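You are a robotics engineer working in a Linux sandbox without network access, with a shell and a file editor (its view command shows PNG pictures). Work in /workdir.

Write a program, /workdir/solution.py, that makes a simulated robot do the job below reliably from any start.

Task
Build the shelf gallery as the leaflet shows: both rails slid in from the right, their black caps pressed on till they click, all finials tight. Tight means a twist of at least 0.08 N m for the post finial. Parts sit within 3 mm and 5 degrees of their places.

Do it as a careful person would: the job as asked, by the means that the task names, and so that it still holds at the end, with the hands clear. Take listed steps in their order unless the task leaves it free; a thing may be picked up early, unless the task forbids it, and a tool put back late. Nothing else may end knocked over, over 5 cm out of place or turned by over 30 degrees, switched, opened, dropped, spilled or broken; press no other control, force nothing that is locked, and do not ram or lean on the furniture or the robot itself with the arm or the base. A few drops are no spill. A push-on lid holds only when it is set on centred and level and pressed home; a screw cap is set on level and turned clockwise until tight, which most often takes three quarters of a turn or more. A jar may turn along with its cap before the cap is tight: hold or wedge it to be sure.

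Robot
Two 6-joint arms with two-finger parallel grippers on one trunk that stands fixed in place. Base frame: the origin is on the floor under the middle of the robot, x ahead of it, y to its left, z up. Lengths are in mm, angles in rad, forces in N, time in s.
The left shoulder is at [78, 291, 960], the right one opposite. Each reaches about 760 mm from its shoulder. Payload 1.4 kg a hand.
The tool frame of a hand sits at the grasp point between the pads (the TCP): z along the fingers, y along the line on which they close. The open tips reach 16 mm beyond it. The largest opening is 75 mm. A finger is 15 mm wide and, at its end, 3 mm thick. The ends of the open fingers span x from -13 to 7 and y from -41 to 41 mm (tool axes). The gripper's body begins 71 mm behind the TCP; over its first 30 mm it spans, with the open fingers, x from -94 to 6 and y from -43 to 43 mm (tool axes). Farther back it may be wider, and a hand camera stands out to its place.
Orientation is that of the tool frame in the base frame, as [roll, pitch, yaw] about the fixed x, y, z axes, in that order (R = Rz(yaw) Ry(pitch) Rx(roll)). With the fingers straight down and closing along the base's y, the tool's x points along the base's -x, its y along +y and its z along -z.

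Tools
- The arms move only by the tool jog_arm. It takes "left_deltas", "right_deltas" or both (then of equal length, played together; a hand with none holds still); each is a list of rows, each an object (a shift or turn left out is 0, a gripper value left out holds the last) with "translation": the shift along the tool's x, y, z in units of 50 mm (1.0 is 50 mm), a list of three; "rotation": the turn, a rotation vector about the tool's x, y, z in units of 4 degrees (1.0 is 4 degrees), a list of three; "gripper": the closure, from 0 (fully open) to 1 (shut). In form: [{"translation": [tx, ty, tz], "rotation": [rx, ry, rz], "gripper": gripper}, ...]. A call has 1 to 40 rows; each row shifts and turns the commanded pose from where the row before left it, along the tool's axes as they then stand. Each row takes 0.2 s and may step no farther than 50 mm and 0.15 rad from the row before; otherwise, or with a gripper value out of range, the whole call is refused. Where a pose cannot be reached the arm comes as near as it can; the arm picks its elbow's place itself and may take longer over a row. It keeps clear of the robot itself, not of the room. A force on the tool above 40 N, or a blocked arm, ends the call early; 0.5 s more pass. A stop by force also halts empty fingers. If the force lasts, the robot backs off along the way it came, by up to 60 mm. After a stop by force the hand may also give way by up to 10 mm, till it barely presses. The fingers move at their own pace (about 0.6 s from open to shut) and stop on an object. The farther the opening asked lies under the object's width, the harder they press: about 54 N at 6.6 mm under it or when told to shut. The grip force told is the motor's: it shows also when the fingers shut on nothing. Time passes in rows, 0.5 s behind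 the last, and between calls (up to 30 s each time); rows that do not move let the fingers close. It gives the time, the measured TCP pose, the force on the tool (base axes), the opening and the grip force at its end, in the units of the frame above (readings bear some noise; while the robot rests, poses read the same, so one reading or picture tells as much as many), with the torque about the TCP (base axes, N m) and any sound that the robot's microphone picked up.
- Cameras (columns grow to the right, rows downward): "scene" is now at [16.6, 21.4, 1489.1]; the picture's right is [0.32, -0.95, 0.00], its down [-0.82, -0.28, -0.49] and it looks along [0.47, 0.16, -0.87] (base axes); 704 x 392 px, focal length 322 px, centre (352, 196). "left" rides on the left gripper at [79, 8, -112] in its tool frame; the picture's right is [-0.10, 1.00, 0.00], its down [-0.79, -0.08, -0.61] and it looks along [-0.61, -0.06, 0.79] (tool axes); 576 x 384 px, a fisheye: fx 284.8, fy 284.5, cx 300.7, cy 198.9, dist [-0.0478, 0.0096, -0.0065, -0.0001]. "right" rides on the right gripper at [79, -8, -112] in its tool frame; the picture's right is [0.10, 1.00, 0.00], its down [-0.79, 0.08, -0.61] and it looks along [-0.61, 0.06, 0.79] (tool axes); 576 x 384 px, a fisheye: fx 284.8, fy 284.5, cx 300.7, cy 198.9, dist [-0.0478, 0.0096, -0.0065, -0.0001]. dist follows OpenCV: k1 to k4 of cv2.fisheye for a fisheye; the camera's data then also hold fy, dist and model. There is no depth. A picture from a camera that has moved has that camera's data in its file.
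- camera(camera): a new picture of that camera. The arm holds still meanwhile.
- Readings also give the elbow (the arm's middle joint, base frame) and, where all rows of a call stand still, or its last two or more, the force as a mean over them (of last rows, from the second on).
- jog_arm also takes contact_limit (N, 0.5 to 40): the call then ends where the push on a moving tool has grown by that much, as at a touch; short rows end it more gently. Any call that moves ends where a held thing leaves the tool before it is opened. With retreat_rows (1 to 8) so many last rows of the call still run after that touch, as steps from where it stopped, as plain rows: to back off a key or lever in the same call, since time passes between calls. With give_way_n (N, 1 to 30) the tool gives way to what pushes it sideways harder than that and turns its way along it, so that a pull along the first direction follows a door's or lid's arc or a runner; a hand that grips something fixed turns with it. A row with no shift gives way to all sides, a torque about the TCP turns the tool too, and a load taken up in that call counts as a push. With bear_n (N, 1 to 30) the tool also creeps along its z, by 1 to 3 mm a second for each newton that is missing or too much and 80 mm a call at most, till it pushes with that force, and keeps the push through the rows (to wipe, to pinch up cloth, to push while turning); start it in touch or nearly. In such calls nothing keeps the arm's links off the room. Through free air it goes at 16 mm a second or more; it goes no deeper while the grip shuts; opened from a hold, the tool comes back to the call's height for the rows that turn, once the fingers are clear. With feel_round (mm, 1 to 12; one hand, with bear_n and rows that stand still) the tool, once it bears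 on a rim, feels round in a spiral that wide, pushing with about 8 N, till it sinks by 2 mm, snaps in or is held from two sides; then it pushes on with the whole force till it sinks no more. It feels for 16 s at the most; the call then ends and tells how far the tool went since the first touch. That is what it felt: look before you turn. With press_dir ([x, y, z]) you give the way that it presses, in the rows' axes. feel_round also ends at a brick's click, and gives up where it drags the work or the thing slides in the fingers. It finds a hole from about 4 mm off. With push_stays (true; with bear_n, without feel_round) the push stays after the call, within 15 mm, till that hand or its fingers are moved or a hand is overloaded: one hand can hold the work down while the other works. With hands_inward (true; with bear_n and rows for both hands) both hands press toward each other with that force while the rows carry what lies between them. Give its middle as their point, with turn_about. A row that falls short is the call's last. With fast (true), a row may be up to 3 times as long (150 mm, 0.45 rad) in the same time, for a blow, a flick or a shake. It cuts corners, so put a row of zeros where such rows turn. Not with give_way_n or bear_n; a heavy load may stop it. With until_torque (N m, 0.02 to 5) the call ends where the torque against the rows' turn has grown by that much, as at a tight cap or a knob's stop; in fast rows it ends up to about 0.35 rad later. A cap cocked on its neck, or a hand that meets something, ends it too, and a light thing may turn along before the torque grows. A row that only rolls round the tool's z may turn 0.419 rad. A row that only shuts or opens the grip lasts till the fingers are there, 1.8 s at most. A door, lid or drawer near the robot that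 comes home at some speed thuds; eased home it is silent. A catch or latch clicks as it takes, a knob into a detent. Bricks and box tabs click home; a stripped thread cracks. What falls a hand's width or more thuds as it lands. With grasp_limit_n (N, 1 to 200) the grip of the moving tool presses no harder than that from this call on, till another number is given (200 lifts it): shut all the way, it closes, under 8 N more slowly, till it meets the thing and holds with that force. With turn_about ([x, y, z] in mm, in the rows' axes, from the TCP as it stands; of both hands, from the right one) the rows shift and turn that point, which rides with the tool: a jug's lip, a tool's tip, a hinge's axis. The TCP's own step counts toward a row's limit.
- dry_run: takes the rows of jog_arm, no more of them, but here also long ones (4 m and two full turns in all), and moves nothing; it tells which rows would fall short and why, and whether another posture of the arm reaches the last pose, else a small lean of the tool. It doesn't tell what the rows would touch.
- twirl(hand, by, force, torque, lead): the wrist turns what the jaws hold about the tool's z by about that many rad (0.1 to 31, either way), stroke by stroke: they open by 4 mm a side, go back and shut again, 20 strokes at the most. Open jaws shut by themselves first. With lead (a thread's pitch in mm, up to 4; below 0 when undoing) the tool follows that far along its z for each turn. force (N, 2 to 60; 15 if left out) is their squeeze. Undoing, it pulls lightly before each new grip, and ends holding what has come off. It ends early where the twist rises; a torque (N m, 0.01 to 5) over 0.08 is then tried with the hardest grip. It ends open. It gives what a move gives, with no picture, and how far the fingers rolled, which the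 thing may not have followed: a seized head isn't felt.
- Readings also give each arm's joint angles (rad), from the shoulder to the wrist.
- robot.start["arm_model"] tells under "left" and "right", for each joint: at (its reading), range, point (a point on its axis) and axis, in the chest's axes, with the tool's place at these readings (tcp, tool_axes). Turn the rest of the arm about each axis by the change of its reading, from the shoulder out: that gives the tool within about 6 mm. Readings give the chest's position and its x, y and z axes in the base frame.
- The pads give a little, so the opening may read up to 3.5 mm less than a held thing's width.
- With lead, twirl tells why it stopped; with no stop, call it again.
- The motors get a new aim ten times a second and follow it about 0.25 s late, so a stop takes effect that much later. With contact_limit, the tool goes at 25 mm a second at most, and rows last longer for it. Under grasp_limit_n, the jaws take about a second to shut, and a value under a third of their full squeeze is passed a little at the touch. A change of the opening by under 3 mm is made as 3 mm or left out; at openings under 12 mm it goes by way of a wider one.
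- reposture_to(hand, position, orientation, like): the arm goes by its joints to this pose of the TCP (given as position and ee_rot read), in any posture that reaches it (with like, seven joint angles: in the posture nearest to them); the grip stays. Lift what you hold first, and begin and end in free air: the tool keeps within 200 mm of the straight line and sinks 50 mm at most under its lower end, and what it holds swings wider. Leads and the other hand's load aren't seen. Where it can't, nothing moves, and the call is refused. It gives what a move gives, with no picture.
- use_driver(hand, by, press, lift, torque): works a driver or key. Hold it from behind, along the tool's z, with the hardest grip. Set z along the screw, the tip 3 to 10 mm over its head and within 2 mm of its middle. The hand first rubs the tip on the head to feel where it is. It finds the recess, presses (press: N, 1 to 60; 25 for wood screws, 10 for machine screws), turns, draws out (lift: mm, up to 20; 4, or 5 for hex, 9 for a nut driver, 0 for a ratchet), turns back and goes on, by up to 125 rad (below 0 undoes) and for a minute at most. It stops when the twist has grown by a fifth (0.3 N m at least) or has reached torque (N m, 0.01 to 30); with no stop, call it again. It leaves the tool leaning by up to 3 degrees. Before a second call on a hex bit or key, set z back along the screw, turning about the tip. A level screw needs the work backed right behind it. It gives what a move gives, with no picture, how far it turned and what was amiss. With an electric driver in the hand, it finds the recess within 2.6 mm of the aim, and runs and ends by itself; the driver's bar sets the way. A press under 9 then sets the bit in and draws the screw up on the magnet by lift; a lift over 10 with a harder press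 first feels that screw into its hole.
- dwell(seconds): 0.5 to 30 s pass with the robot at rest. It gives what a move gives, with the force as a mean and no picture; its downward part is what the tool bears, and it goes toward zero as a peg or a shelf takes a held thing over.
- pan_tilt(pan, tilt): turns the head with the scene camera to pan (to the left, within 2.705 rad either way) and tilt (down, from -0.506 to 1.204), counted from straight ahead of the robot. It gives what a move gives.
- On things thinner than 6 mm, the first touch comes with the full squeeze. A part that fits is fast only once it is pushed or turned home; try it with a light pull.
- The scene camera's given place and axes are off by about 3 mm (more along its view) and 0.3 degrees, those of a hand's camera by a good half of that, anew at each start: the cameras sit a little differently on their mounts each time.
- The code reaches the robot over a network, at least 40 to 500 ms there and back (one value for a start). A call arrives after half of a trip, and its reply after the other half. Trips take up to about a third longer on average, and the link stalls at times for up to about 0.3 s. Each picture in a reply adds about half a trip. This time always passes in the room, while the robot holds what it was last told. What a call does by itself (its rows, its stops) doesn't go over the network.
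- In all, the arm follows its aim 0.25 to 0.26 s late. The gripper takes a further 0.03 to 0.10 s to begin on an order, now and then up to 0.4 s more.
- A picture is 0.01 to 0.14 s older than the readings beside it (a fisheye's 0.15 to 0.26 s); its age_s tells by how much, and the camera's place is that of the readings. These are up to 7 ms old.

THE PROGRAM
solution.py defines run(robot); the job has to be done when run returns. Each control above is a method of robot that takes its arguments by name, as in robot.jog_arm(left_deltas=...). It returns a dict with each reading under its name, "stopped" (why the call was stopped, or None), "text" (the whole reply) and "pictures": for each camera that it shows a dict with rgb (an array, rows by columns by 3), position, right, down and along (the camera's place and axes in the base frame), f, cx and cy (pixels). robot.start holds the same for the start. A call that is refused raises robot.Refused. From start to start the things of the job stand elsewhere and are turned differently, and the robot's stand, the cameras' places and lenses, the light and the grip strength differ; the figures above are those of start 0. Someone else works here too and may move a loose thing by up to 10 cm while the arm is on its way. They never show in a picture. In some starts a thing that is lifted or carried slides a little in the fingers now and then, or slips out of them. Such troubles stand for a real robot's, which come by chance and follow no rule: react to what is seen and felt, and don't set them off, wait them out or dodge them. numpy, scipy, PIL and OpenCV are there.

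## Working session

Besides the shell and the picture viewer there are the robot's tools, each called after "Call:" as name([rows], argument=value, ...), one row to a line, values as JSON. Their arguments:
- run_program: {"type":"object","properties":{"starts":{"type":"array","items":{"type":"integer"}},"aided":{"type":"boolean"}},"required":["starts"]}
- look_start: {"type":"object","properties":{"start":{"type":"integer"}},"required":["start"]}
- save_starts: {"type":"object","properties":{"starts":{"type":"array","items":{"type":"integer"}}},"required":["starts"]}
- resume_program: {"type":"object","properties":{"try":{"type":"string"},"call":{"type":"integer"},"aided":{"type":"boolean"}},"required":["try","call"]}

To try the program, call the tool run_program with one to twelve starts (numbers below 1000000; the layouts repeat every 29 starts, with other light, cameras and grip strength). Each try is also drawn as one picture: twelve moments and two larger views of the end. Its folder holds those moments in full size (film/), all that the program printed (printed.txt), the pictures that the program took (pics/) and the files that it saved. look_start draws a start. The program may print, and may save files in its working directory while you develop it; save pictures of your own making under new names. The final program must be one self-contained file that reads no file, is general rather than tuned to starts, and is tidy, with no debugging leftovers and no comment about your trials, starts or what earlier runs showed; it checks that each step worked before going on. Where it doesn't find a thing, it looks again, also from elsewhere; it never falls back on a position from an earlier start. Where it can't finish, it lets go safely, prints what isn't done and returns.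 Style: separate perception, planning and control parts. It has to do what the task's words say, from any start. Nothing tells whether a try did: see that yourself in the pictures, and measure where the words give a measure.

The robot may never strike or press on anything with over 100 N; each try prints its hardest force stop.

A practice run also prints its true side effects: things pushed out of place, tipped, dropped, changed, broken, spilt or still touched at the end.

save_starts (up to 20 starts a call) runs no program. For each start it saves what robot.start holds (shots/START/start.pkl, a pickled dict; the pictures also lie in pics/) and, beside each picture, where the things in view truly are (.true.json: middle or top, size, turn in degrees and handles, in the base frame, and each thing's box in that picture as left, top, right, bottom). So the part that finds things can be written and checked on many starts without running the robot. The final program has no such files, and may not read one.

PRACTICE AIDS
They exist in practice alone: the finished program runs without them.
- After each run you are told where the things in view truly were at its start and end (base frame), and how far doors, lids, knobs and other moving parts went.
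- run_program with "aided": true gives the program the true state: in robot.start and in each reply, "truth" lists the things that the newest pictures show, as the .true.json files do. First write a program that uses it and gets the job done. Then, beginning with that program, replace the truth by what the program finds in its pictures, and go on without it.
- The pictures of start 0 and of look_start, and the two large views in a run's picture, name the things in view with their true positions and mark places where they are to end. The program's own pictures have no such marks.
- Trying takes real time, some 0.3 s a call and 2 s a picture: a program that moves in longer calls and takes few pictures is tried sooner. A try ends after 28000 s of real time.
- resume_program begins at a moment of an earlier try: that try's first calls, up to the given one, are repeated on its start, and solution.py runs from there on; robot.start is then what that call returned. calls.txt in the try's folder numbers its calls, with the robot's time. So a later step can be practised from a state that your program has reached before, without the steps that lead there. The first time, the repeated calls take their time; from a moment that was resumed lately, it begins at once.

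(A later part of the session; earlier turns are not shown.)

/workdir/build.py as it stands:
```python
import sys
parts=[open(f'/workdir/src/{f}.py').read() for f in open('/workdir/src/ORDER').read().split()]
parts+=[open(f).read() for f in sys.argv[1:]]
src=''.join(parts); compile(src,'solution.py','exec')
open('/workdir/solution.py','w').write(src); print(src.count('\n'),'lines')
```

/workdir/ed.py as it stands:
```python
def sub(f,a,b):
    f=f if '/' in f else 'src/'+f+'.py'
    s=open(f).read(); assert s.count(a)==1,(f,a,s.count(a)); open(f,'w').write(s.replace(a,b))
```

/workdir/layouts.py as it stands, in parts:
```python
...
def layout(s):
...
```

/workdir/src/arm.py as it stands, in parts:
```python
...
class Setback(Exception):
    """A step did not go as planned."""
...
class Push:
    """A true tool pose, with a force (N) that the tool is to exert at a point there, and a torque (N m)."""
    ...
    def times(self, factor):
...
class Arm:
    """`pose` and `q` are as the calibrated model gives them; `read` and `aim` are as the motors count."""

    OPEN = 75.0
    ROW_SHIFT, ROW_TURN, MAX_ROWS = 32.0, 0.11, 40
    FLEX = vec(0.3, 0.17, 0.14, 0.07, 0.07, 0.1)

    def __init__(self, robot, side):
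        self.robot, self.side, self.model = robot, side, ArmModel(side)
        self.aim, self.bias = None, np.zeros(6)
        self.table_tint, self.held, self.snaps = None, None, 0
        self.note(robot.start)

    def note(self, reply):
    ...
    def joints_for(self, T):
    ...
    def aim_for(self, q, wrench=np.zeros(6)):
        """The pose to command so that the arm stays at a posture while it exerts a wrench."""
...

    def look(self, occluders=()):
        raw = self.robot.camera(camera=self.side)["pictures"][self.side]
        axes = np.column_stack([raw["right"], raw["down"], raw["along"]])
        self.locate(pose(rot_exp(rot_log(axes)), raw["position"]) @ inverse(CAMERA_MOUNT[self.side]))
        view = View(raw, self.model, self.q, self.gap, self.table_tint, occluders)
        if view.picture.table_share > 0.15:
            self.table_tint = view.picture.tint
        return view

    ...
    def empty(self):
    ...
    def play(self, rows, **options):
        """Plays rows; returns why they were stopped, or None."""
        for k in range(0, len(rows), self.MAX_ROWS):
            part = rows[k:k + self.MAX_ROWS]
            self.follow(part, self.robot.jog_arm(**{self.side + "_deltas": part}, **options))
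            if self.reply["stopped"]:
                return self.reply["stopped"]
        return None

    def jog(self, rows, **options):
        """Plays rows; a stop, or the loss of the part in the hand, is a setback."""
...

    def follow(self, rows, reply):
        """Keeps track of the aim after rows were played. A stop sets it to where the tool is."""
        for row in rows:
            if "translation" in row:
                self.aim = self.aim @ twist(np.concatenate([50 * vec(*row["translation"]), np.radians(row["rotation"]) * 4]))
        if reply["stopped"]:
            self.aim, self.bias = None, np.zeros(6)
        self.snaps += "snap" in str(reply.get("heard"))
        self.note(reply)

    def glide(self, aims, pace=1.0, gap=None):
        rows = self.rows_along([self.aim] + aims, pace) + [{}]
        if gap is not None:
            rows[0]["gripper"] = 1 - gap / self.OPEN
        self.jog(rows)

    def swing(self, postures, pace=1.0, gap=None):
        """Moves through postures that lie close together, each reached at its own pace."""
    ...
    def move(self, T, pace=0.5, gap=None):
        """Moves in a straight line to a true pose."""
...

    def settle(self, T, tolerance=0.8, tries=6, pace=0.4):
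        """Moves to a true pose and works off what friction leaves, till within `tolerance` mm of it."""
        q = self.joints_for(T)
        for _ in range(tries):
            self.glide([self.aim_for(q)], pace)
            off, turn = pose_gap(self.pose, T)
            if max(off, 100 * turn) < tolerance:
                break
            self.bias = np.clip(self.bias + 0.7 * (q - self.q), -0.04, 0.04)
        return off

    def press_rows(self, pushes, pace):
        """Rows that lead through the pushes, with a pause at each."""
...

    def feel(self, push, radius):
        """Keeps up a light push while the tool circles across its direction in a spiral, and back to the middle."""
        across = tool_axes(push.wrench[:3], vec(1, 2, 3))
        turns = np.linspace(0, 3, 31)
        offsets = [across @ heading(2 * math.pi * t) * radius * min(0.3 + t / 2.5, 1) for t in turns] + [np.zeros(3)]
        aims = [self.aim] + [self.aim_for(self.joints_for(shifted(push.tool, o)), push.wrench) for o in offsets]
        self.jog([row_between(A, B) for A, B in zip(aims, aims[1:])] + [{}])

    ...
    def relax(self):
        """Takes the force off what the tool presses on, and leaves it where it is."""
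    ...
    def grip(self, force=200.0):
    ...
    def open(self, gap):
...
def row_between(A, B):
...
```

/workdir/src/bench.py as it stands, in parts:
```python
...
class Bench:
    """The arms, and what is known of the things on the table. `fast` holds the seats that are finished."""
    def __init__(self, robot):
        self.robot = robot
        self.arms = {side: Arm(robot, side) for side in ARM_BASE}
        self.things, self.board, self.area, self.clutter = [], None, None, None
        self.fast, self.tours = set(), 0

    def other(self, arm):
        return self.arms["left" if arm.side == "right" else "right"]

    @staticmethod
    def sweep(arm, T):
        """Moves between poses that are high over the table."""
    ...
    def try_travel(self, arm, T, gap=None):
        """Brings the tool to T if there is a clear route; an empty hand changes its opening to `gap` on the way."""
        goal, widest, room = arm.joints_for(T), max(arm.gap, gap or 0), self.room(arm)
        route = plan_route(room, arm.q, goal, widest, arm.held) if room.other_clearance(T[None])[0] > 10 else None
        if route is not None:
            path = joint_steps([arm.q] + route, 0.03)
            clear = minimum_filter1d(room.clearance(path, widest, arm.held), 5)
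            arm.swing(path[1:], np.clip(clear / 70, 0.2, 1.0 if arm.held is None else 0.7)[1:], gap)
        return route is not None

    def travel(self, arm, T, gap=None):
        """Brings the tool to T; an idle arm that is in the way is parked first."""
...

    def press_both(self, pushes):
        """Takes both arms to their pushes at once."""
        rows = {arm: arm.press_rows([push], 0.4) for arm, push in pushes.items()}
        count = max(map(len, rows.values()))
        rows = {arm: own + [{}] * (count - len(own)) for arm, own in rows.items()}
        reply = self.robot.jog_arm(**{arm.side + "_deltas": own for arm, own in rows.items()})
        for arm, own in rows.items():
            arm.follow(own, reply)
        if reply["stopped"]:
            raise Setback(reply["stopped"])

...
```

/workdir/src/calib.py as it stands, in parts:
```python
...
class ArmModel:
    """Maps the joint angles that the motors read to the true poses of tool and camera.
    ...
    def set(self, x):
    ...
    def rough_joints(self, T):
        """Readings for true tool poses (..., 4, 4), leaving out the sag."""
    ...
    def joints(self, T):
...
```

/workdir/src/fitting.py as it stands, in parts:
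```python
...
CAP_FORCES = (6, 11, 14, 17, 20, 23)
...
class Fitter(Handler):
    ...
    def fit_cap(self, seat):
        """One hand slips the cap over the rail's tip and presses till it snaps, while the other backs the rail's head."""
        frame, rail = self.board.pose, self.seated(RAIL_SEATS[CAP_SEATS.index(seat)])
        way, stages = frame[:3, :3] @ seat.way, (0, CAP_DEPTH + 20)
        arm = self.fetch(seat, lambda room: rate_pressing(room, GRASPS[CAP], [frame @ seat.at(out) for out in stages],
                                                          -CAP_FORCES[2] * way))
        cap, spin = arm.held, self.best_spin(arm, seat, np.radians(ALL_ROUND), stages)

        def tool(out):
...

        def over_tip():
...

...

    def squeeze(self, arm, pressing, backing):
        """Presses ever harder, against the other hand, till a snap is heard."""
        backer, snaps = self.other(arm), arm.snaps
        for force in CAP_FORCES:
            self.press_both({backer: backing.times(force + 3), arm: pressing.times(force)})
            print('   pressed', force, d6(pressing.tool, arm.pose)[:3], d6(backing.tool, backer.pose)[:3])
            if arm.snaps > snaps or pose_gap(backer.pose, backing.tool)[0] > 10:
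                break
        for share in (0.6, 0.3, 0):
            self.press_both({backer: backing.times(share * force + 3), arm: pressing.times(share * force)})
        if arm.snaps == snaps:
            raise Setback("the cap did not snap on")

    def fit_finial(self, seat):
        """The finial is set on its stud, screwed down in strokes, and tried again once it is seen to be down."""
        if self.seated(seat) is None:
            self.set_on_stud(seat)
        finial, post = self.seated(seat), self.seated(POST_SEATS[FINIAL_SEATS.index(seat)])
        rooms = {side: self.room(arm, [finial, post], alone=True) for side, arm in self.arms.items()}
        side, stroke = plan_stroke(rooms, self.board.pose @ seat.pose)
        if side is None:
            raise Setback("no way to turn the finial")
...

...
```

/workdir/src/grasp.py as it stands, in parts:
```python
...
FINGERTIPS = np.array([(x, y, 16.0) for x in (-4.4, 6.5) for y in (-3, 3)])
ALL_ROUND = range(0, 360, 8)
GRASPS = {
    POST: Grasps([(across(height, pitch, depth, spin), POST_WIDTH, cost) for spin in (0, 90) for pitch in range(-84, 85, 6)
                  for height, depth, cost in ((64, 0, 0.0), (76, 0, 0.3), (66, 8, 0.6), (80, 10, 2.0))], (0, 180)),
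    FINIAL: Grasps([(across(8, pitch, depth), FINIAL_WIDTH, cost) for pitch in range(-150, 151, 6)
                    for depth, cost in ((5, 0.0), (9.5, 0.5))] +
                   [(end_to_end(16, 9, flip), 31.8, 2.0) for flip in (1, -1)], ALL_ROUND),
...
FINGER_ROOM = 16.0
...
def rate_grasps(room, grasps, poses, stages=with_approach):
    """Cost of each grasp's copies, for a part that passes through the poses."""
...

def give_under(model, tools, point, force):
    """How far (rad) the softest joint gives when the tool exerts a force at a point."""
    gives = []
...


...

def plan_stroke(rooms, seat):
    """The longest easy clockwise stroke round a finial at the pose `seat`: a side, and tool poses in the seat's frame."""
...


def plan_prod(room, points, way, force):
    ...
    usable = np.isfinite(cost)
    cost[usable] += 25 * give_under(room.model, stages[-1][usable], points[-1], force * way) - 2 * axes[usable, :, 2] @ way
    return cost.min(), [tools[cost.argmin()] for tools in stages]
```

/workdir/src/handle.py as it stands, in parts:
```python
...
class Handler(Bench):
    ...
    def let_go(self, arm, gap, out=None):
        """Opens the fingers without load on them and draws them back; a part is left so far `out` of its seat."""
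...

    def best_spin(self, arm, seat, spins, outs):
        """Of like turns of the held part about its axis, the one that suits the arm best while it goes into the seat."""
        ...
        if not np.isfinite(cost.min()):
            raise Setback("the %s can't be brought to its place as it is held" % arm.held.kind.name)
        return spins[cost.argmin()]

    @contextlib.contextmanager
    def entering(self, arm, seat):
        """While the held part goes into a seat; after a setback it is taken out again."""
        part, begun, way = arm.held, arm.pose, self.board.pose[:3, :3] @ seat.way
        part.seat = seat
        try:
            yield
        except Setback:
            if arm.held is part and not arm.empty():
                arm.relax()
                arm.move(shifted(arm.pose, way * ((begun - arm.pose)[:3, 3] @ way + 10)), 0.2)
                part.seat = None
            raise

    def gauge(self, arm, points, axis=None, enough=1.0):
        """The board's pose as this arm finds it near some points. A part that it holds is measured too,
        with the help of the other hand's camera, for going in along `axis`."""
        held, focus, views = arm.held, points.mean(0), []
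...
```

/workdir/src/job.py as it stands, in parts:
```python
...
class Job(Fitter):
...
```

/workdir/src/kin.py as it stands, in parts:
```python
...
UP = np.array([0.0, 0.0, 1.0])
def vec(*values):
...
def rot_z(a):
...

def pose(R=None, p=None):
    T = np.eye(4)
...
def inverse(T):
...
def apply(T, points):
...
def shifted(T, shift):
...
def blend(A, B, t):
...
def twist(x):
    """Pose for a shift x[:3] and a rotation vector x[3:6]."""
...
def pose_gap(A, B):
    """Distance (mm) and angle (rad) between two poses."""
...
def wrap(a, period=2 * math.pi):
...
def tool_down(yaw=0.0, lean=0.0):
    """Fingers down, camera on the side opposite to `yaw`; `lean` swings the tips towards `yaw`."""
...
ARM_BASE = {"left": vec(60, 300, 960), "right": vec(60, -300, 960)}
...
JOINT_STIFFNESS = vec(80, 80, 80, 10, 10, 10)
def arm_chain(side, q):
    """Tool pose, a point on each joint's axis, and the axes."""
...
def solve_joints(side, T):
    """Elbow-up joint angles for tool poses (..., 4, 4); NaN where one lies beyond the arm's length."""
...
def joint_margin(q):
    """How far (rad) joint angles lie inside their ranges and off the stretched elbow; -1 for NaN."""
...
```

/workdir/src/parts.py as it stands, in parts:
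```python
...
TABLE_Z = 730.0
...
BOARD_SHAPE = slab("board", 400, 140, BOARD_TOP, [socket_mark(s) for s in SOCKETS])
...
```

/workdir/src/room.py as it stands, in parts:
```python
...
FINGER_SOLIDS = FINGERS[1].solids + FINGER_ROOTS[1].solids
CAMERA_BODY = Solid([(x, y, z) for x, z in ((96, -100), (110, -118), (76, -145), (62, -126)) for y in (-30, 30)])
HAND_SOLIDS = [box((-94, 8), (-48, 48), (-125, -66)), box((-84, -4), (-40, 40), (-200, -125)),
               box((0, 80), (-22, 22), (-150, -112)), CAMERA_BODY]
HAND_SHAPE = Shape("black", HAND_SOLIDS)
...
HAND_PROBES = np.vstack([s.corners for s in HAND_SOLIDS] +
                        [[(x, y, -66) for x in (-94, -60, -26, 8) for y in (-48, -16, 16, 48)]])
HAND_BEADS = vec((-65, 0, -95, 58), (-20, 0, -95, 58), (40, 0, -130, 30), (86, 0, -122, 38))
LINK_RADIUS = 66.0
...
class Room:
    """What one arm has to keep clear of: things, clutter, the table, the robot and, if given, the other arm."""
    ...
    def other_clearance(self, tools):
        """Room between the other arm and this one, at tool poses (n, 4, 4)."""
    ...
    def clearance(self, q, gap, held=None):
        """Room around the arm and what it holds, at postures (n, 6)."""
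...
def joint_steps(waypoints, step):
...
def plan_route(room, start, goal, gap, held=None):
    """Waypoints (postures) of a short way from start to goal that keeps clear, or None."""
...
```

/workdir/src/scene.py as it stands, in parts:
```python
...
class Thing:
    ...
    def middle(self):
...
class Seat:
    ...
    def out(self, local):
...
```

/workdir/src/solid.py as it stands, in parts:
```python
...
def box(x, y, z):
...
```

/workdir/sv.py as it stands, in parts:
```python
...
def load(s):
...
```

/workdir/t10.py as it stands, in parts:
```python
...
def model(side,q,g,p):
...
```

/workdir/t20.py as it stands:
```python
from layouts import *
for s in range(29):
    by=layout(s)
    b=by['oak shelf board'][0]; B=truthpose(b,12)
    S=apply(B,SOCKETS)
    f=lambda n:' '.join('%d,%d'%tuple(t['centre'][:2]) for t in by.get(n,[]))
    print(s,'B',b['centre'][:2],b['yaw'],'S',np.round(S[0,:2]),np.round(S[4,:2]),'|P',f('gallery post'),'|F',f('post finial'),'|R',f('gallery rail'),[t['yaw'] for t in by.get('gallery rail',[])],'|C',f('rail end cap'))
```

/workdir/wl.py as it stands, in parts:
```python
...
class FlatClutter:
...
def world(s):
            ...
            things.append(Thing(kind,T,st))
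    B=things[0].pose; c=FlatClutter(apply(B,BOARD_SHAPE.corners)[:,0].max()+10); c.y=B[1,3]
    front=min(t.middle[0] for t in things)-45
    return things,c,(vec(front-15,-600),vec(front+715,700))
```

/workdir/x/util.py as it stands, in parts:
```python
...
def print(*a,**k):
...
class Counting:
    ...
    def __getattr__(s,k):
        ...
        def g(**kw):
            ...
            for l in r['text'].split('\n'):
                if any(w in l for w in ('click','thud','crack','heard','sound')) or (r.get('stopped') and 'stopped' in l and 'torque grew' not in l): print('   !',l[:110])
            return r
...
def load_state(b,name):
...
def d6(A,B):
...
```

```bash
cd /workdir && cat > x/e12.py <<'EOF'

def run(robot):
    np.set_printoptions(precision=2)
    L,R=Arm(robot,'left'),Arm(robot,'right')
    def state(a): 
        d,r=pose_gap(a.read,a.aim); return 'lag %.0f %.2f %s %s'%(d,r, solve_joints(a.side,a.aim)-solve_joints(a.side,a.read), a.force)
    def resync(a):
        r=a.reply; s=a.side; t=r['time']
        rep=robot.reposture_to(hand=s,position=list(r[s+'_position']),orientation=list(r[s+'_ee_rot']),like=list(r[s+'_joint angles']))
        a.aim=a.read; a.note(rep)
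    R.grip()
    for x,y,lean,mode in ((680,-230,45,'give'),(680,-230,45,'both'),(680,-230,45,'jump')):
        T=pose(tool_down(math.atan2(y+300,x-60),math.radians(lean))@rot_z(1.57*(lean>40)),vec(x,y,746 if lean==0 else 741))
        Bench.sweep(R,shifted(T,60*UP)); R.settle(shifted(T,60*UP),1,3)
        R.move(shifted(T,5*UP))
        try:
            for f in (4,8,11,14,17,12,6,1) if mode!='jump' else (4,9,17):
                rows=R.press_rows([Push(T,-f*UP,apply(T,14*UP))],0.4 if mode!='jump' else 1.2)
                if mode=='give': R.jog(rows,give_way_n=30)
                elif mode=='jump': R.jog(rows)
                else:
                    rep=robot.jog_arm(right_deltas=rows,left_deltas=[{}]*len(rows),give_way_n=30); R.follow(rows,rep); L.note(rep)
                    if rep['stopped']: raise Setback(rep['stopped'])
                builtins.print(mode,f,state(R),d6(T,R.pose)[:3])
        except Setback as e: builtins.print(mode,f,e,state(R))
        R.relax()
        R.move(shifted(T,60*UP)); builtins.print('after',state(R),state(L)); resync(R)
EOF
python build.py x/util.py x/e12.py
```

```text
2551 lines
```

Call:
run_program(starts=[27])

```text
start 27: the program ran to its end; ended at 59 s after 32 calls; force stops 1, the hardest at 40 N; side effects: none; picture: runs/032_start27/film.png
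truly, at the start (base frame, mm): oak shelf board middle [470.0, 150.0, 742.0], turned -90.0 degrees; gallery post middle [254.0, 548.0, 778.0], turned -153.0 degrees; gallery post middle [354.0, 579.0, 778.0], turned -107.0 degrees; gallery post middle [541.0, 419.0, 778.0], turned 9.0 degrees; gallery post middle [335.0, 222.0, 778.0], turned 175.0 degrees; gallery post middle [426.0, 397.0, 778.0], turned -100.0 degrees; gallery rail middle [266.0, 11.0, 750.0], turned 175.0 degrees; gallery rail middle [316.0, 7.0, 750.0], turned 175.0 degrees; post finial middle [504.0, -99.0, 740.0], turned -90.0 degrees; post finial middle [529.0, -228.0, 740.0], turned 109.0 degrees; post finial middle [451.0, -314.0, 740.0], turned 143.0 degrees; post finial middle [539.0, -156.0, 740.0], turned -172.0 degrees; post finial middle [583.0, -298.0, 740.0], turned -3.0 degrees; rail end cap middle [290.0, 476.0, 746.0], turned 142.0 degrees; rail end cap middle [330.0, 445.0, 746.0], turned 142.0 degrees; end cap rest middle [311.0, 460.0, 735.0], turned -128.0 degrees
truly, at the end (base frame, mm): oak shelf board middle [470.0, 150.0, 742.0], turned -90.0 degrees; gallery post middle [254.0, 548.0, 778.0], turned -153.0 degrees; gallery post middle [354.0, 579.0, 778.0], turned -107.0 degrees; gallery post middle [541.0, 419.0, 778.0], turned 9.0 degrees; gallery post middle [335.0, 222.0, 778.0], turned 175.0 degrees; gallery post middle [426.0, 397.0, 778.0], turned -100.0 degrees; gallery rail middle [266.0, 11.0, 750.0], turned 175.0 degrees; gallery rail middle [316.0, 7.0, 750.0], turned 175.0 degrees; post finial middle [504.0, -99.0, 740.0], turned -90.0 degrees; post finial middle [529.0, -228.0, 740.0], turned 109.0 degrees; post finial middle [451.0, -314.0, 740.0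], turned 143.0 degrees; post finial middle [539.0, -156.0, 740.0], turned -172.0 degrees; post finial middle [583.0, -298.0, 740.0], turned -3.0 degrees; rail end cap middle [290.0, 476.0, 746.0], turned 142.0 degrees; rail end cap middle [330.0, 445.0, 746.0], turned 142.0 degrees; end cap rest middle [311.0, 460.0, 735.0], turned -128.0 degrees
give 4 lag 34 0.08 [-0.    0.04  0.01  0.03  0.01 -0.01] [-2.3 -0.5  6.1] [  0.95 -13.81  -0.32]
give 8 lag 81 0.21 [ 0.    0.07  0.03  0.11  0.04 -0.02] [-3.   0.   9.4] [-0.45 -9.95 -1.61]
give 11 stopped in row 6 (right hand): the arm was blocked (hand on something outside); the commanded pose is now the measured one lag 0 0.00 [0. 0. 0. 0. 0. 0.] [-0.1 -0.7 -0.2]
after lag 16 0.04 [-0.   -0.02 -0.   -0.02 -0.01  0.01] [-0.4 -0.2 -0.8] lag 0 0.00 [0. 0. 0. 0. 0. 0.] [0.4 0.4 0.5]
both 4 lag 27 0.06 [-0.    0.03  0.01  0.02  0.01 -0.01] [-2.1  0.   3.9] [ -0.72 -15.32  -1.58]
both 8 lag 74 0.19 [-0.    0.06  0.02  0.1   0.03 -0.02] [-3.6  0.  10.1] [ -0.1  -11.75  -2.76]
both 11 stopped in row 6 (right hand): the arm was blocked (hand on something outside); the commanded pose is now the measured one lag 0 0.00 [0. 0. 0. 0. 0. 0.] [ 1.5  0.1 -1.6]
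after lag 13 0.05 [-0.   -0.02  0.01 -0.04 -0.01  0.  ] [-0.3  0.  -0.1] lag 0 0.00 [ 0.  0. -0.  0. -0. -0.] [0.6 0.1 0.4]
jump 4 stopped in row 4 (right hand): the force on the tool passed its limit at 40 N (the readings are from after the stop); the commanded pose is now the measured one lag 0 0.00 [0. 0. 0. 0. 0. 0.] [-0.4 -0.7  0.9]
after lag 11 0.04 [ 0.   -0.02  0.01 -0.03 -0.    0.01] [ 2.4 -1.3 -0.5] lag 0 0.00 [ 0.  0. -0.  0. -0. -0.] [0.6 0.1 0.4]
```

```bash
cd /workdir
cat > t34.py <<'EOF'
from wl import *
import sys
np.set_printoptions(precision=0,suppress=True,linewidth=220)
models={s:ArmModel(s) for s in ARM_BASE}
for m in models.values(): m.set(np.zeros(24))
for s in range(29):
    things,cl,area=world(s); line=''
    for t in things:
        if t.kind.top is None:
            rooms={k:Room(m,[o for o in things if o is not t],cl) for k,m in models.items()}
            c={k:rate_grasps(r,GRASPS[t.kind],[t.pose]) for k,r in rooms.items()}
            best=min(v.min() for v in c.values())
            side=min(ARM_BASE,key=lambda k:np.linalg.norm(t.middle-ARM_BASE[k])); d=(t.middle-ARM_BASE[side])[:2]
            if best>4.5: line+=' | %s %s r%.0f skew %.0f cost %.1f'%(t.kind.name,t.stance.name,np.linalg.norm(d),math.degrees(wrap(math.atan2(t.pose[1,2],t.pose[0,2])-math.atan2(d[1],d[0]))) if t.stance.name!='upright' else math.degrees(wrap(math.atan2(t.pose[1,0],t.pose[0,0])-math.atan2(d[1],d[0]),math.pi/2)),best)
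    if line: print(s,line)
EOF
time python t34.py
```

```text
0  | finial lying r642 skew 131 cost inf
2  | post upright r621 skew -32 cost inf | finial lying r608 skew 71 cost inf
4  | finial lying r666 skew -96 cost inf
5  | finial lying r666 skew -48 cost inf
6  | finial lying r609 skew 103 cost inf
8  | post upright r521 skew -7 cost inf | finial lying r531 skew 159 cost inf | finial lying r674 skew -137 cost inf
12  | post upright r545 skew -7 cost inf | finial lying r663 skew -172 cost inf
13  | post upright r635 skew -31 cost inf | finial lying r708 skew -98 cost inf
15  | finial lying r627 skew -128 cost 4.7
16  | post upright r630 skew -26 cost inf | post upright r641 skew -2 cost inf | finial lying r599 skew -1 cost inf
18  | post upright r584 skew -36 cost inf | finial lying r610 skew -41 cost inf | finial lying r651 skew -139 cost 5.5
19  | finial lying r640 skew -138 cost inf
20  | finial lying r660 skew -102 cost inf
23  | post upright r764 skew 36 cost inf
25  | post lying r608 skew 175 cost inf
26  | finial lying r638 skew -145 cost inf
real	0m39.781s
user	0m38.705s
sys	0m1.167s
```

```bash
cd /workdir && python - <<'EOF'
from layouts import *
for s in (0,13,23,27): print(layout(s).get('leaflet'))
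EOF
python - <<'EOF'
from ed import sub
sub('/workdir/wl.py',"    B=things[0].pose; c=FlatClutter(apply(B,BOARD_SHAPE.corners)[:,0].max()+10); c.y=B[1,3]\n","    c=FlatClutter(by['leaflet'][0]['centre'][0]-125); c.y=by['leaflet'][0]['centre'][1]\n")
EOF
python t34.py
```

```text
None
None
None
NoneTraceback (most recent call last):
  File "/workdir/t34.py", line 7, in <module>
    things,cl,area=world(s); line=''
                   ~~~~~^^^
  File "/workdir/wl.py", line 15, in world
    c=FlatClutter(by['leaflet'][0]['centre'][0]-125); c.y=by['leaflet'][0]['centre'][1]
                  ~~^^^^^^^^^^^
KeyError: 'leaflet'
```

```bash
cd /workdir && python - <<'EOF'
from ed import sub
sub('/workdir/wl.py',"c=FlatClutter(by['leaflet'][0]['centre'][0]-125); c.y=by['leaflet'][0]['centre'][1]","B=things[0].pose; c=FlatClutter(max(B[0,3]+170,max(t.middle[0] for t in things if abs(t.middle[1]-B[1,3])<230)+30)); c.y=B[1,3]")
EOF
python t34.py; python t20.py | sed -n '14p;24p;9p;21p' | cut -c1-300
```

```text
0  | finial lying r642 skew 131 cost inf
2  | finial lying r608 skew 71 cost inf
4  | finial lying r666 skew -96 cost inf
5  | finial lying r666 skew -48 cost inf
6  | finial lying r609 skew 103 cost inf
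8  | finial lying r674 skew -137 cost inf
12  | finial lying r663 skew -172 cost inf
13  | finial lying r708 skew -98 cost inf
15  | finial lying r627 skew -128 cost 4.7
18  | finial lying r651 skew -139 cost 5.5
20  | finial lying r660 skew -102 cost inf
23  | post upright r764 skew 36 cost inf
25  | post lying r608 skew 175 cost inf
26  | finial lying r638 skew -145 cost 5.8
8 B [443.0, 186.0] -88.0 S [392. 344.] [404.  25.] |P 546,429 581,283 344,618 566,355 314,330 |F 530,-54 533,-131 537,-246 713,-135 533,-194 |R 245,117 295,117 [180.0, 180.0] |C 294,503 340,520
13 B [566.0, 155.0] -91.0 S [524. 316.] [518.  -4.] |P 561,391 378,481 382,273 456,245 692,243 |F 683,-116 424,-212 520,-366 684,-179 768,-297 |R 343,46 393,47 [-180.0, -180.0] |C 399,335 448,344
20 B [552.0, 139.0] -88.0 S [501. 297.] [513. -22.] |P 466,606 306,254 417,496 428,331 675,343 |F 490,-133 539,-180 513,-327 646,-165 718,-252 |R 329,29 378,25 [175.0, 175.0] |C 359,440 409,441
23 B [663.0, 77.0] -106.0 S [664. 243.] [576. -64.] |P 556,334 813,432 439,289 576,545 477,431 |F 450,-222 522,-204 501,-286 570,-270 581,-359 |R 426,33 474,21 [166.0, 166.0] |C 400,347 445,369
```

```bash
cd /workdir && cat t21.py | head -30; python t20.py | sed -n '26p;3p;7p' | cut -c1-300; python mont.py shots/23/pics/000_scene.png shots/25/pics/000_scene.png shots/13/pics/000_scene.png shots/2/pics/000_scene.png -o v/a.png -c 2 -s 1; python -c "
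from layouts import *
print([t for t in layout(23)['gallery post'] if t['centre'][0]>800])"
```

```text
from sv import *
import time
ims=[]
W={}
for s in STARTS:
    M,V,B,E,by,_=load(s); things=[Thing(BOARD,B)]; area=table_area(V)
    for kind in (HOLDER,RAIL_REST,CAP_REST,RAIL,POST,FINIAL,CAP): things+=find(V,things,kind,kind.count,area)
    W[s]=dict(x={k:m.x for k,m in M.items()},mount={k:m.mount for k,m in M.items()},things=[(t.kind.name,t.pose,t.stance.name if t.stance else None) for t in things],area=area)
    O=Overhead(V,(100,-750),(1100,900),6.0)
    vt=O.votes('table',TABLE_Z,[(t.shape,t.pose) for t in things])
    acc=np.zeros(vt.shape+(3,)); Wt=np.zeros(vt.shape); P=np.dstack([O.xy,np.full(vt.shape,730.)])
    for v in V:
        c=apply(v.from_base,P); uv=v.lens.project(c); ok=(read_along(v.picture.blocked,uv)<.01)&(uv>0).all(-1)&(uv<vec(575,383)).all(-1)&(c[...,2]>0)
        w=ok*(200/np.linalg.norm(c,axis=-1))**8; acc+=w[...,None]*read_along(v.picture.rgb,uv); Wt+=w
    a=np.clip(acc/np.maximum(Wt,1e-12)[...,None]*1.2,0,255).astype('u1')
    b=np.dstack([(vt*127+128).astype('u1')]*3)
    ims.append(np.hstack([a[::-1,::-1],b[::-1,::-1]]))
pickle.dump(W,open('worlds.pkl','wb'))
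tile(ims,3,'v/a.png')
2 B [496.0, 101.0] -88.0 S [445. 259.] [457. -60.] |P 627,537 315,470 681,294 614,240 372,545 |F 458,-147 410,-274 515,-266 619,-62 553,-326 |R 311,53 361,52 [178.0, 178.0] |C 328,363 377,352
6 B [415.0, 81.0] -81.0 S [346. 232.] [396. -84.] |P 201,241 217,476 380,387 498,326 264,273 |F 308,-178 405,-266 423,-200 652,-156 607,-280 |R 210,24 260,23 [179.0, 179.0] |C 210,405 254,382
25 B [556.0, 264.0] 101.0 S [631. 116.] [570. 430.] |P 379,594 511,707 692,505 339,318 379,521 |F 489,-88 453,-143 489,-202 492,8 571,-40 |R 350,103 400,104 [-179.0, -179.0] |C 349,419 396,438
[{'name': 'gallery post', 'centre': [813.0, 432.0, 778.0], 'size': [24.0, 24.0, 96.0], 'yaw': 46.0, 'tilt': 0, 'foot_top_z': [730.0, 826.0], 'box': [472, 281, 496, 317]}]
```

View /workdir/v/a.png

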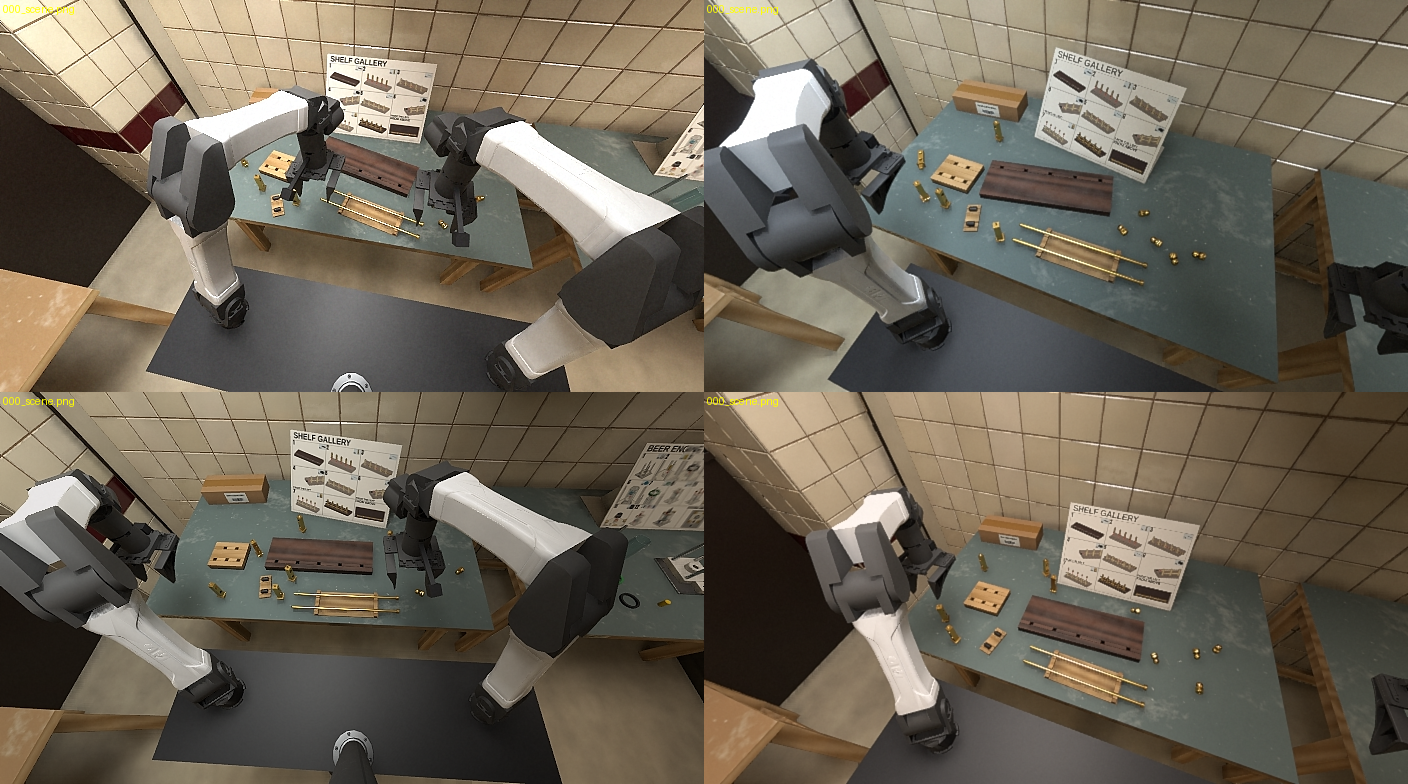

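```bash
cd /workdir && ls runs/026_start27/ck_* | head -20; cat > x/e13.py <<'EOF'

def run(robot):
    import glob
    robot=Counting(robot); b=Job(robot); load_state(b,min(glob.glob('/workdir/runs/026_start27/ck_*.pkl'),key=lambda f:int(f.split('_')[-1][:-4])))
    R=b.arms['right']; out=[]
    for lean,spin in ((52,0),(62,0),(76,0),(88,0),(70,35),(70,-35),(72,60),(72,-60),(72,88),(72,-88),(45,110),(45,-110)):
        Rm=tool_down(math.radians(-5),math.radians(lean))@rot_z(math.radians(spin))
        low=(HAND_PROBES@Rm.T)[:,2].min(); T=pose(Rm,vec(0,0,TABLE_Z-min(low,-20)))
        cam=Rm@vec(90,0,-120); T[:2,3]=vec(520,-385)-cam[:2]
        if joint_margin(R.model.joints(shifted(T,-25*UP)))<0.02: T[0,3]-=40
        try:
            b.travel(R,shifted(T,35*UP),0.0); R.move(shifted(T,10*UP),0.2); rec=[]
            for d in range(0,-50,-6):
                R.move(shifted(T,d*UP),0.1); rec.append((apply(R.pose,HAND_PROBES)[:,2].min()-TABLE_Z,apply(R.pose,FINGERTIPS)[:,2].min()-TABLE_Z))
                if len(rec)>2 and rec[-3][0]-rec[-1][0]<5: break
            k=apply(R.pose,HAND_PROBES)[:,2].argmin()
            builtins.print(lean,spin,HAND_PROBES[k],'low',np.array(rec)[:,0],'tip %.0f'%rec[-1][1]); out.append(R.pose)
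            R.move(shifted(T,45*UP),0.4)
        except Setback as e: builtins.print(lean,spin,e)
    pickle.dump(out,open('touch.pkl','wb'))
EOF
python build.py x/util.py x/e13.py
```

```text
runs/026_start27/ck_117.pkl
runs/026_start27/ck_140.pkl
runs/026_start27/ck_164.pkl
runs/026_start27/ck_207.pkl
runs/026_start27/ck_254.pkl
runs/026_start27/ck_304.pkl
runs/026_start27/ck_345.pkl
runs/026_start27/ck_36.pkl
runs/026_start27/ck_570.pkl
runs/026_start27/ck_58.pkl
runs/026_start27/ck_79.pkl
2544 lines
```

```bash
cd /workdir && python -c "
import pickle
d=pickle.load(open('runs/026_start27/ck_36.pkl','rb')); print(d['area'])"
```

```text
(array([ 173., -455.]), array([915., 767.]))
```

Call:
resume_program(try="runs/026_start27", call=36)

```text
start 27: the program ran to its end; ended at 368 s after 112 calls; force stops 0; side effects: none; picture: runs/033_start27/film.png
truly, at the start (base frame, mm): oak shelf board middle [470.0, 150.0, 742.0], turned -90.0 degrees; gallery post middle [254.0, 548.0, 778.0], turned -153.0 degrees; gallery post middle [354.0, 579.0, 778.0], turned -107.0 degrees; gallery post middle [541.0, 419.0, 778.0], turned 9.0 degrees; gallery post middle [335.0, 222.0, 778.0], turned 175.0 degrees; gallery post middle [426.0, 397.0, 778.0], turned -100.0 degrees; gallery rail middle [266.0, 11.0, 750.0], turned 175.0 degrees; gallery rail middle [316.0, 7.0, 750.0], turned 175.0 degrees; post finial middle [504.0, -99.0, 740.0], turned -90.0 degrees; post finial middle [529.0, -228.0, 740.0], turned 109.0 degrees; post finial middle [451.0, -314.0, 740.0], turned 143.0 degrees; post finial middle [539.0, -156.0, 740.0], turned -172.0 degrees; post finial middle [583.0, -298.0, 740.0], turned -3.0 degrees; rail end cap middle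 [290.0, 476.0, 746.0], turned 142.0 degrees; rail end cap middle [330.0, 445.0, 746.0], turned 142.0 degrees; end cap rest middle [311.0, 460.0, 735.0], turned -128.0 degrees
truly, at the end (base frame, mm): oak shelf board middle [470.0, 150.0, 742.0], turned -90.0 degrees; gallery post middle [254.0, 548.0, 778.0], turned -153.0 degrees; gallery post middle [354.0, 579.0, 778.0], turned -107.0 degrees; gallery post middle [541.0, 419.0, 778.0], turned 9.0 degrees; gallery post middle [335.0, 222.0, 778.0], turned 175.0 degrees; gallery post middle [426.0, 397.0, 778.0], turned -100.0 degrees; gallery rail middle [266.0, 11.0, 750.0], turned 175.0 degrees; gallery rail middle [316.0, 7.0, 750.0], turned 175.0 degrees; post finial middle [504.0, -99.0, 740.0], turned -90.0 degrees; post finial middle [529.0, -228.0, 740.0], turned 109.0 degrees; post finial middle [451.0, -314.0, 740.0], turned 143.0 degrees; post finial middle [539.0, -156.0, 740.0], turned -172.0 degrees; post finial middle [586.0, -296.0, 740.0], turned 58.0 degrees; rail end cap middle [290.0, 476.0, 746.0], turned 142.0 degrees; rail end cap middle [330.0, 445.0, 746.0], turned 142.0 degrees; end cap rest middle [311.0, 460.0, 735.0], turned -128.0 degrees
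52 0 [ 110.   30. -118.] low [10.   2.8 -2.3 -3.1 -3.9] tip -2
62 0 [ 110.   30. -118.] low [  4.4  -2.3  -8.4 -11.1 -10. ] tip 19
76 0 [ 110.   30. -118.] low [  3.2  -3.2  -8.4 -11.8 -11.2] tip 58
88 0 [ 110.   30. -118.] low [  1.8  -3.8  -8.7 -12.1 -11.6] tip 91
70 35 [ 110.  -30. -118.] low [  4.1  -0.6  -7.7 -12.5 -18.  -16.9] tip 32
70 -35 [ 110.   30. -118.] low [  3.7  -0.4  -7.6 -13.3 -20.4 -26.3 -26.6 -26.8] tip 24
72 60 [ 110.  -30. -118.] low [  3.8  -1.4  -7.8 -13.1 -17.3 -17.1] tip 13
72 -60 [ 110.   30. -118.] low [  5.5  -1.   -7.2 -12.7 -18.4 -20.6 -22.8] tip 12
72 88 [  8. -48. -66.] low [  5.2  -1.1  -8.3 -13.4 -19.3 -26.4 -31.5 -37.3 -40.8] tip -24
72 -88 [  8.  48. -66.] low [5.9 5.4 5.2] tip 26
45 110 [-94. -48. -66.] low [ 17.4  12.4   5.9   0.8  -5.6 -10.7 -17.1 -23.4 -29.9] tip -38
45 -110 [-94.  48. -66.] low [18.7 14.1 12.7 10.9] tip 7
```

```bash
cd /workdir && cp -r src src_bak2
python - <<'EOF'
from ed import sub
K,R,A,G,B,H,F,J=['/workdir/src/%s.py'%n for n in 'kin room arm grasp bench handle fitting job'.split()]
sub(R,'''for x, z in ((96, -100), (110, -118), (76, -145), (62, -126)) for y in (-30, 30)])''','''for x, z in ((86, -101), (100, -120), (81, -136), (66, -117)) for y in (-20, 20)])''')
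sub(R,'box((0, 80), (-22, 22), (-150, -112))','box((0, 78), (-16, 16), (-150, -112))')
sub(R,'(86, 0, -122, 38))','(84, 0, -120, 30))')
sub(K,'''def pose(R=None, p=None):''','''def roll_pitch_yaw(R):
    return [math.atan2(R[2, 1], R[2, 2]), math.atan2(-R[2, 0], math.hypot(R[2, 1], R[2, 2])), math.atan2(R[1, 0], R[0, 0])]


def pose(R=None, p=None):''')
# ---- arm
sub(A,'''        self.aim, self.bias = None, np.zeros(6)
        self.table_tint, self.held, self.snaps = None, None, 0
''','''        self.aim, self.bias, self.adrift = None, np.zeros(6), False
        self.partner, self.table_tint, self.held, self.snaps = None, None, None, 0
''')
sub(A,'''            part = rows[k:k + self.MAX_ROWS]
            self.follow(part, self.robot.jog_arm(**{self.side + "_deltas": part}, **options))
            if self.reply["stopped"]:
                return self.reply["stopped"]
        return None
''','''            stop = self.play_together({self: rows[k:k + self.MAX_ROWS]}, **options)
            if stop:
                return stop
        return None

    def play_together(self, rows, **options):
        """Plays one call's rows for this arm, or for both, and keeps track of their aims."""
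        reply = self.robot.jog_arm(**{arm.side + "_deltas": own for arm, own in rows.items()}, **options)
        stop = reply["stopped"] or ("a pose lay out of reach" if "out of reach" in reply["text"] else None)
        for arm in (self, self.partner):
            for row in rows.get(arm, ()):
                if "translation" in row:
                    arm.aim = arm.aim @ twist(np.concatenate([50 * vec(*row["translation"]), np.radians(row["rotation"]) * 4]))
            arm.snaps += "snap" in str(reply.get("heard"))
            arm.note(reply)
        for arm in (self, self.partner) if stop else ():
            arm.anchor()
        return stop

    def anchor(self):
        """A stop leaves the motors' aim unknown; this gives them a known one where the tool is."""
        off, turn = pose_gap(self.aim, self.read)
        if off > 8 or turn > 0.03:
            self.aim, self.bias = self.read, np.zeros(6)
        try:
            reply, self.adrift = self.robot.reposture_to(
                hand=self.side, position=self.aim[:3, 3].tolist(), orientation=roll_pitch_yaw(self.aim),
                like=list(self.reply[self.side + "_joint angles"])), False
        except self.robot.Refused:
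            reply, self.aim, self.adrift = self.reply, self.read, True
        self.note(reply)

    def may_swing(self, postures):
        """Whether the robot, which keeps clear of itself, will let the arm go through the postures."""
        aims = [self.aim] + [self.aim_for(q) for q in postures[::-(len(postures) // self.MAX_ROWS + 1)][::-1]]
        rows = [row_between(A, B) for A, B in zip(aims, aims[1:])]
        return "fall short" not in self.robot.dry_run(**{self.side + "_deltas": rows})["text"]
''')
s=open(A).read(); a=s.index('    def follow(self'); b=s.index('    def glide(self'); open(A,'w').write(s[:a]+s[b:])
# ---- bench
sub(B,'''        self.things, self.board, self.area''','''        self.arms["left"].partner, self.arms["right"].partner = self.arms["right"], self.arms["left"]
        self.things, self.board, self.area''')
sub(B,'''    def other(self, arm):
        return self.arms["left" if arm.side == "right" else "right"]

''','')
sub(B,'''        goal, widest, room = arm.joints_for(T), max(arm.gap, gap or 0), self.room(arm)
        route = plan_route(room, arm.q, goal, widest, arm.held) if room.other_clearance(T[None])[0] > 10 else None
        if route is not None:
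            path = joint_steps([arm.q] + route, 0.03)
            clear = minimum_filter1d(room.clearance(path, widest, arm.held), 5)
            arm.swing(path[1:], np.clip(clear / 70, 0.2, 1.0 if arm.held is None else 0.7)[1:], gap)
        return route is not None
''','''        if arm.adrift:
            arm.anchor()
        goal, widest, room = arm.joints_for(T), max(arm.gap, gap or 0), self.room(arm)
        route = plan_route(room, arm.q, goal, widest, arm.held) if room.other_clearance(T[None])[0] > 10 else None
        if route is None:
            return False
        path = joint_steps([arm.q] + route, 0.03)
        if not arm.may_swing(path[1:]):
            return False
        clear = minimum_filter1d(room.clearance(path, widest, arm.held), 5)
        arm.swing(path[1:], np.clip(clear / 70, 0.2, 1.0 if arm.held is None else 0.7)[1:], gap)
        return True
''')
s=open(B).read(); a=s.index('    def press_both(self'); b=s.index('    def look(self'); open(B,'w').write(s[:a]+s[b:])
sub(A,'''    def feel(self, push''','''    def press_against(self, push, partners_push):
        """Takes both arms to their pushes at once."""
        rows = {arm: arm.press_rows([own], 0.4) for arm, own in ((self, push), (self.partner, partners_push))}
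        count = max(map(len, rows.values()))
        stop = self.play_together({arm: own + [{}] * (count - len(own)) for arm, own in rows.items()})
        if stop:
            raise Setback(stop)

    def bear(self, way, force):
        """Lets the robot creep along `way` till the tool pushes with the force, and back."""
        self.jog([{}] * 12, bear_n=force, press_dir=(self.aim[:3, :3].T @ way).tolist())

    def strongest(self, push):
        """By what factor a push may be raised before the motors count the arm as blocked."""
        aim = self.aim_for(self.joints_for(push.tool), 10 * push.wrench)
        return 10 * self.MOST_LAG / max(pose_gap(aim, self.aim_for(self.joints_for(push.tool)))[0], 1.0)

    def feel(self, push''')
sub(A,'''    ROW_SHIFT, ROW_TURN, MAX_ROWS = 32.0, 0.11, 40
''','''    ROW_SHIFT, ROW_TURN, MAX_ROWS, MOST_LAG = 32.0, 0.11, 40, 100.0
''')
import re
for f in (B,H,F,J):
    s=open(f).read(); s=re.sub(r'self\.other\((\w+)\)',r'\1.partner',s); open(f,'w').write(s)
# ---- grasp: lag
s=open(G).read(); a=s.index('def give_under'); b=s.index('def plan_stroke')
open(G,'w').write(s[:a]+'''def rate_giving(model, tools, point, force):
    """Cost of how far the soft joints give when the tool exerts a force at a point."""
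    costs = []
    for q in model.rough_joints(tools):
        _, origins, axes = arm_chain(model.side, q + model.offsets)
        levers = np.cross(axes, point - origins)
        gives = levers @ force / 1000 / JOINT_STIFFNESS
        costs.append(8 * np.abs(gives).max() + (np.linalg.norm(gives @ levers) / 40) ** 2)
    return np.array(costs)


def rate_pressing(room, grasps, poses, force):
    """Like `rate_grasps`, for a part that is to be pressed on with a force at the first of the poses."""
    cost = rate_grasps(room, grasps, poses)
    usable = np.isfinite(cost)
    cost[usable] += rate_giving(room.model, poses[0] @ grasps.tools[usable], poses[0][:3, 3], force)
    return cost


'''+s[b:])
sub(G,"25 * give_under(room.model, stages[-1][usable], points[-1], force * way)","2 * rate_giving(room.model, stages[-1][usable], points[-1], force * way)")
EOF
grep -n "give_under\|\.other(" src/*.py; grep -n "def sub" -A8 ed.py
```

```text
1:def sub(f,a,b):
2-    f=f if '/' in f else 'src/'+f+'.py'
3-    s=open(f).read(); assert s.count(a)==1,(f,a,s.count(a)); open(f,'w').write(s.replace(a,b))
```

```bash
cd /workdir && python - <<'EOF'
from ed import sub
K,R,A,G,B,H,F,J=['/workdir/src/%s.py'%n for n in 'kin room arm grasp bench handle fitting job'.split()]
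s=open(F).read(); a=s.index('    def squeeze(self'); b=s.index('    def fit_finial(self')
open(F,'w').write(s[:a]+'''    def squeeze(self, arm, pressing, backing):
        """Presses ever harder, against the other hand, till a snap is heard."""
        backer, snaps, trouble = arm.partner, arm.snaps, "the cap did not snap on"
        try:
            for wanted in CAP_FORCES:
                force, counter = min(wanted, arm.strongest(pressing)), min(wanted + 3, backer.strongest(backing))
                arm.press_against(pressing.times(force), backing.times(counter))
                print('   pressed %.1f %.1f' % (force, counter), (arm.pose - pressing.tool)[:3, 3] @ self.board.pose[:3, :3], (backer.pose - backing.tool)[:3, 3] @ self.board.pose[:3, :3], arm.force @ self.board.pose[:3, :3], backer.force @ self.board.pose[:3, :3])
                if force < wanted and arm.snaps == snaps:
                    arm.bear(pressing.wrench[:3], wanted)
                    print('   borne', wanted, (arm.pose - pressing.tool)[:3, 3] @ self.board.pose[:3, :3], (backer.pose - backing.tool)[:3, 3] @ self.board.pose[:3, :3], arm.force @ self.board.pose[:3, :3], backer.force @ self.board.pose[:3, :3], arm.reply['text'][-300:])
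                if arm.snaps > snaps or pose_gap(backer.pose, backing.tool)[0] > 20:
                    break
            for share in (0.6, 0.3, 0):
                arm.press_against(pressing.times(share * force), backing.times(share * (counter - 3) + 3))
        except Setback as setback:
            trouble = str(setback)
        if arm.snaps == snaps:
            raise Setback(trouble)

'''+s[b:])
sub(F,'''        cap, spin = arm.held, self.best_spin(arm, seat, np.radians(ALL_ROUND), stages)
''','''        cap, spin = arm.held, self.best_spin(arm, seat, np.radians(ALL_ROUND), stages, -CAP_FORCES[2] * way)
''')
sub(H,'''    def best_spin(self, arm, seat, spins, outs):''','''    def best_spin(self, arm, seat, spins, outs, force=np.zeros(3)):''')
sub(H,'''arm.held.kind.name)
        return spins[cost.argmin()]
''','''arm.held.kind.name)
        usable = np.isfinite(cost)
        cost[usable] += rate_giving(arm.model, stages[0][usable], (self.board.pose @ seat.pose)[:3, 3], force)
        return spins[cost.argmin()]
''')
s=open(H).read(); a=s.index('    @contextlib.contextmanager'); b=s.index('    def gauge(self')
open(H,'w').write(s[:a]+'''    @contextlib.contextmanager
    def entering(self, arm, seat):
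        """While the held part goes into a seat. After a setback it is drawn out again, or left there if it sticks."""
        part, begun, way = arm.held, arm.pose, self.board.pose[:3, :3] @ seat.way
        part.seat = seat
        try:
            yield
        except Setback:
            if arm.held is part and not arm.empty():
                arm.relax()
                if arm.draw(shifted(arm.pose, way * ((begun - arm.pose)[:3, 3] @ way + 10))):
                    part.seat = None
                else:
                    self.let_go(arm, arm.gap + FINGER_ROOM, max(seat.out(inverse(self.board.pose) @ part.pose), 0))
            raise

'''+s[b:])
sub(A,'''    def settle(self, T''','''    def draw(self, T):
        """Moves in a straight line in short pulls; returns False where something holds the tool back."""
        start = self.pose
        for share in np.linspace(0, 1, int(pose_gap(start, T)[0] / 20) + 2)[1:]:
            self.move(blend(start, T, share), 0.2)
            if pose_gap(self.pose, blend(start, T, share))[0] > 14:
                return False
        return True

    def settle(self, T''')
EOF
sed -i 's/if np.abs(e).max()>12: .*/if np.abs(e).max()>12: print(s.reply["text"][-400:])/' x/util.py
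sed -i "s/('click','thud','crack','heard','sound')/('click','thud','crack','heard','sound','out of reach','leant','left the')/" x/util.py
ls runs/026_start3/ck_*; grep -n DONE runs/026_start3/log.txt
```

```text
runs/026_start3/ck_101.pkl
runs/026_start3/ck_129.pkl
runs/026_start3/ck_152.pkl
runs/026_start3/ck_178.pkl
runs/026_start3/ck_223.pkl
runs/026_start3/ck_36.pkl
runs/026_start3/ck_549.pkl
runs/026_start3/ck_78.pkl
14:[78] DONE post 1 t=152 TRUE [-0.3  1.4  0.4] yaw 0 tilt 0 board [509.0, 91.0]
23:[101] DONE post 2 t=208 TRUE [0.3 0.4 0.4] yaw 2 tilt 0 board [509.0, 91.0]
32:[129] DONE post 3 t=280 TRUE [ 0.  -0.2  0.4] yaw 0 tilt 0 board [509.0, 91.0]
41:[152] DONE post 4 t=334 TRUE [-0.3 -0.9  0.4] yaw -1 tilt 0 board [509.0, 91.0]
50:[178] DONE post 5 t=388 TRUE [-0.3 -0.6  0.4] yaw 0 tilt 0 board [509.0, 91.0]
67:[223] DONE lower rail t=511 TRUE [-0.3 -0.3 -0.2] yaw -90 tilt 90 board [509.0, 91.0]
```

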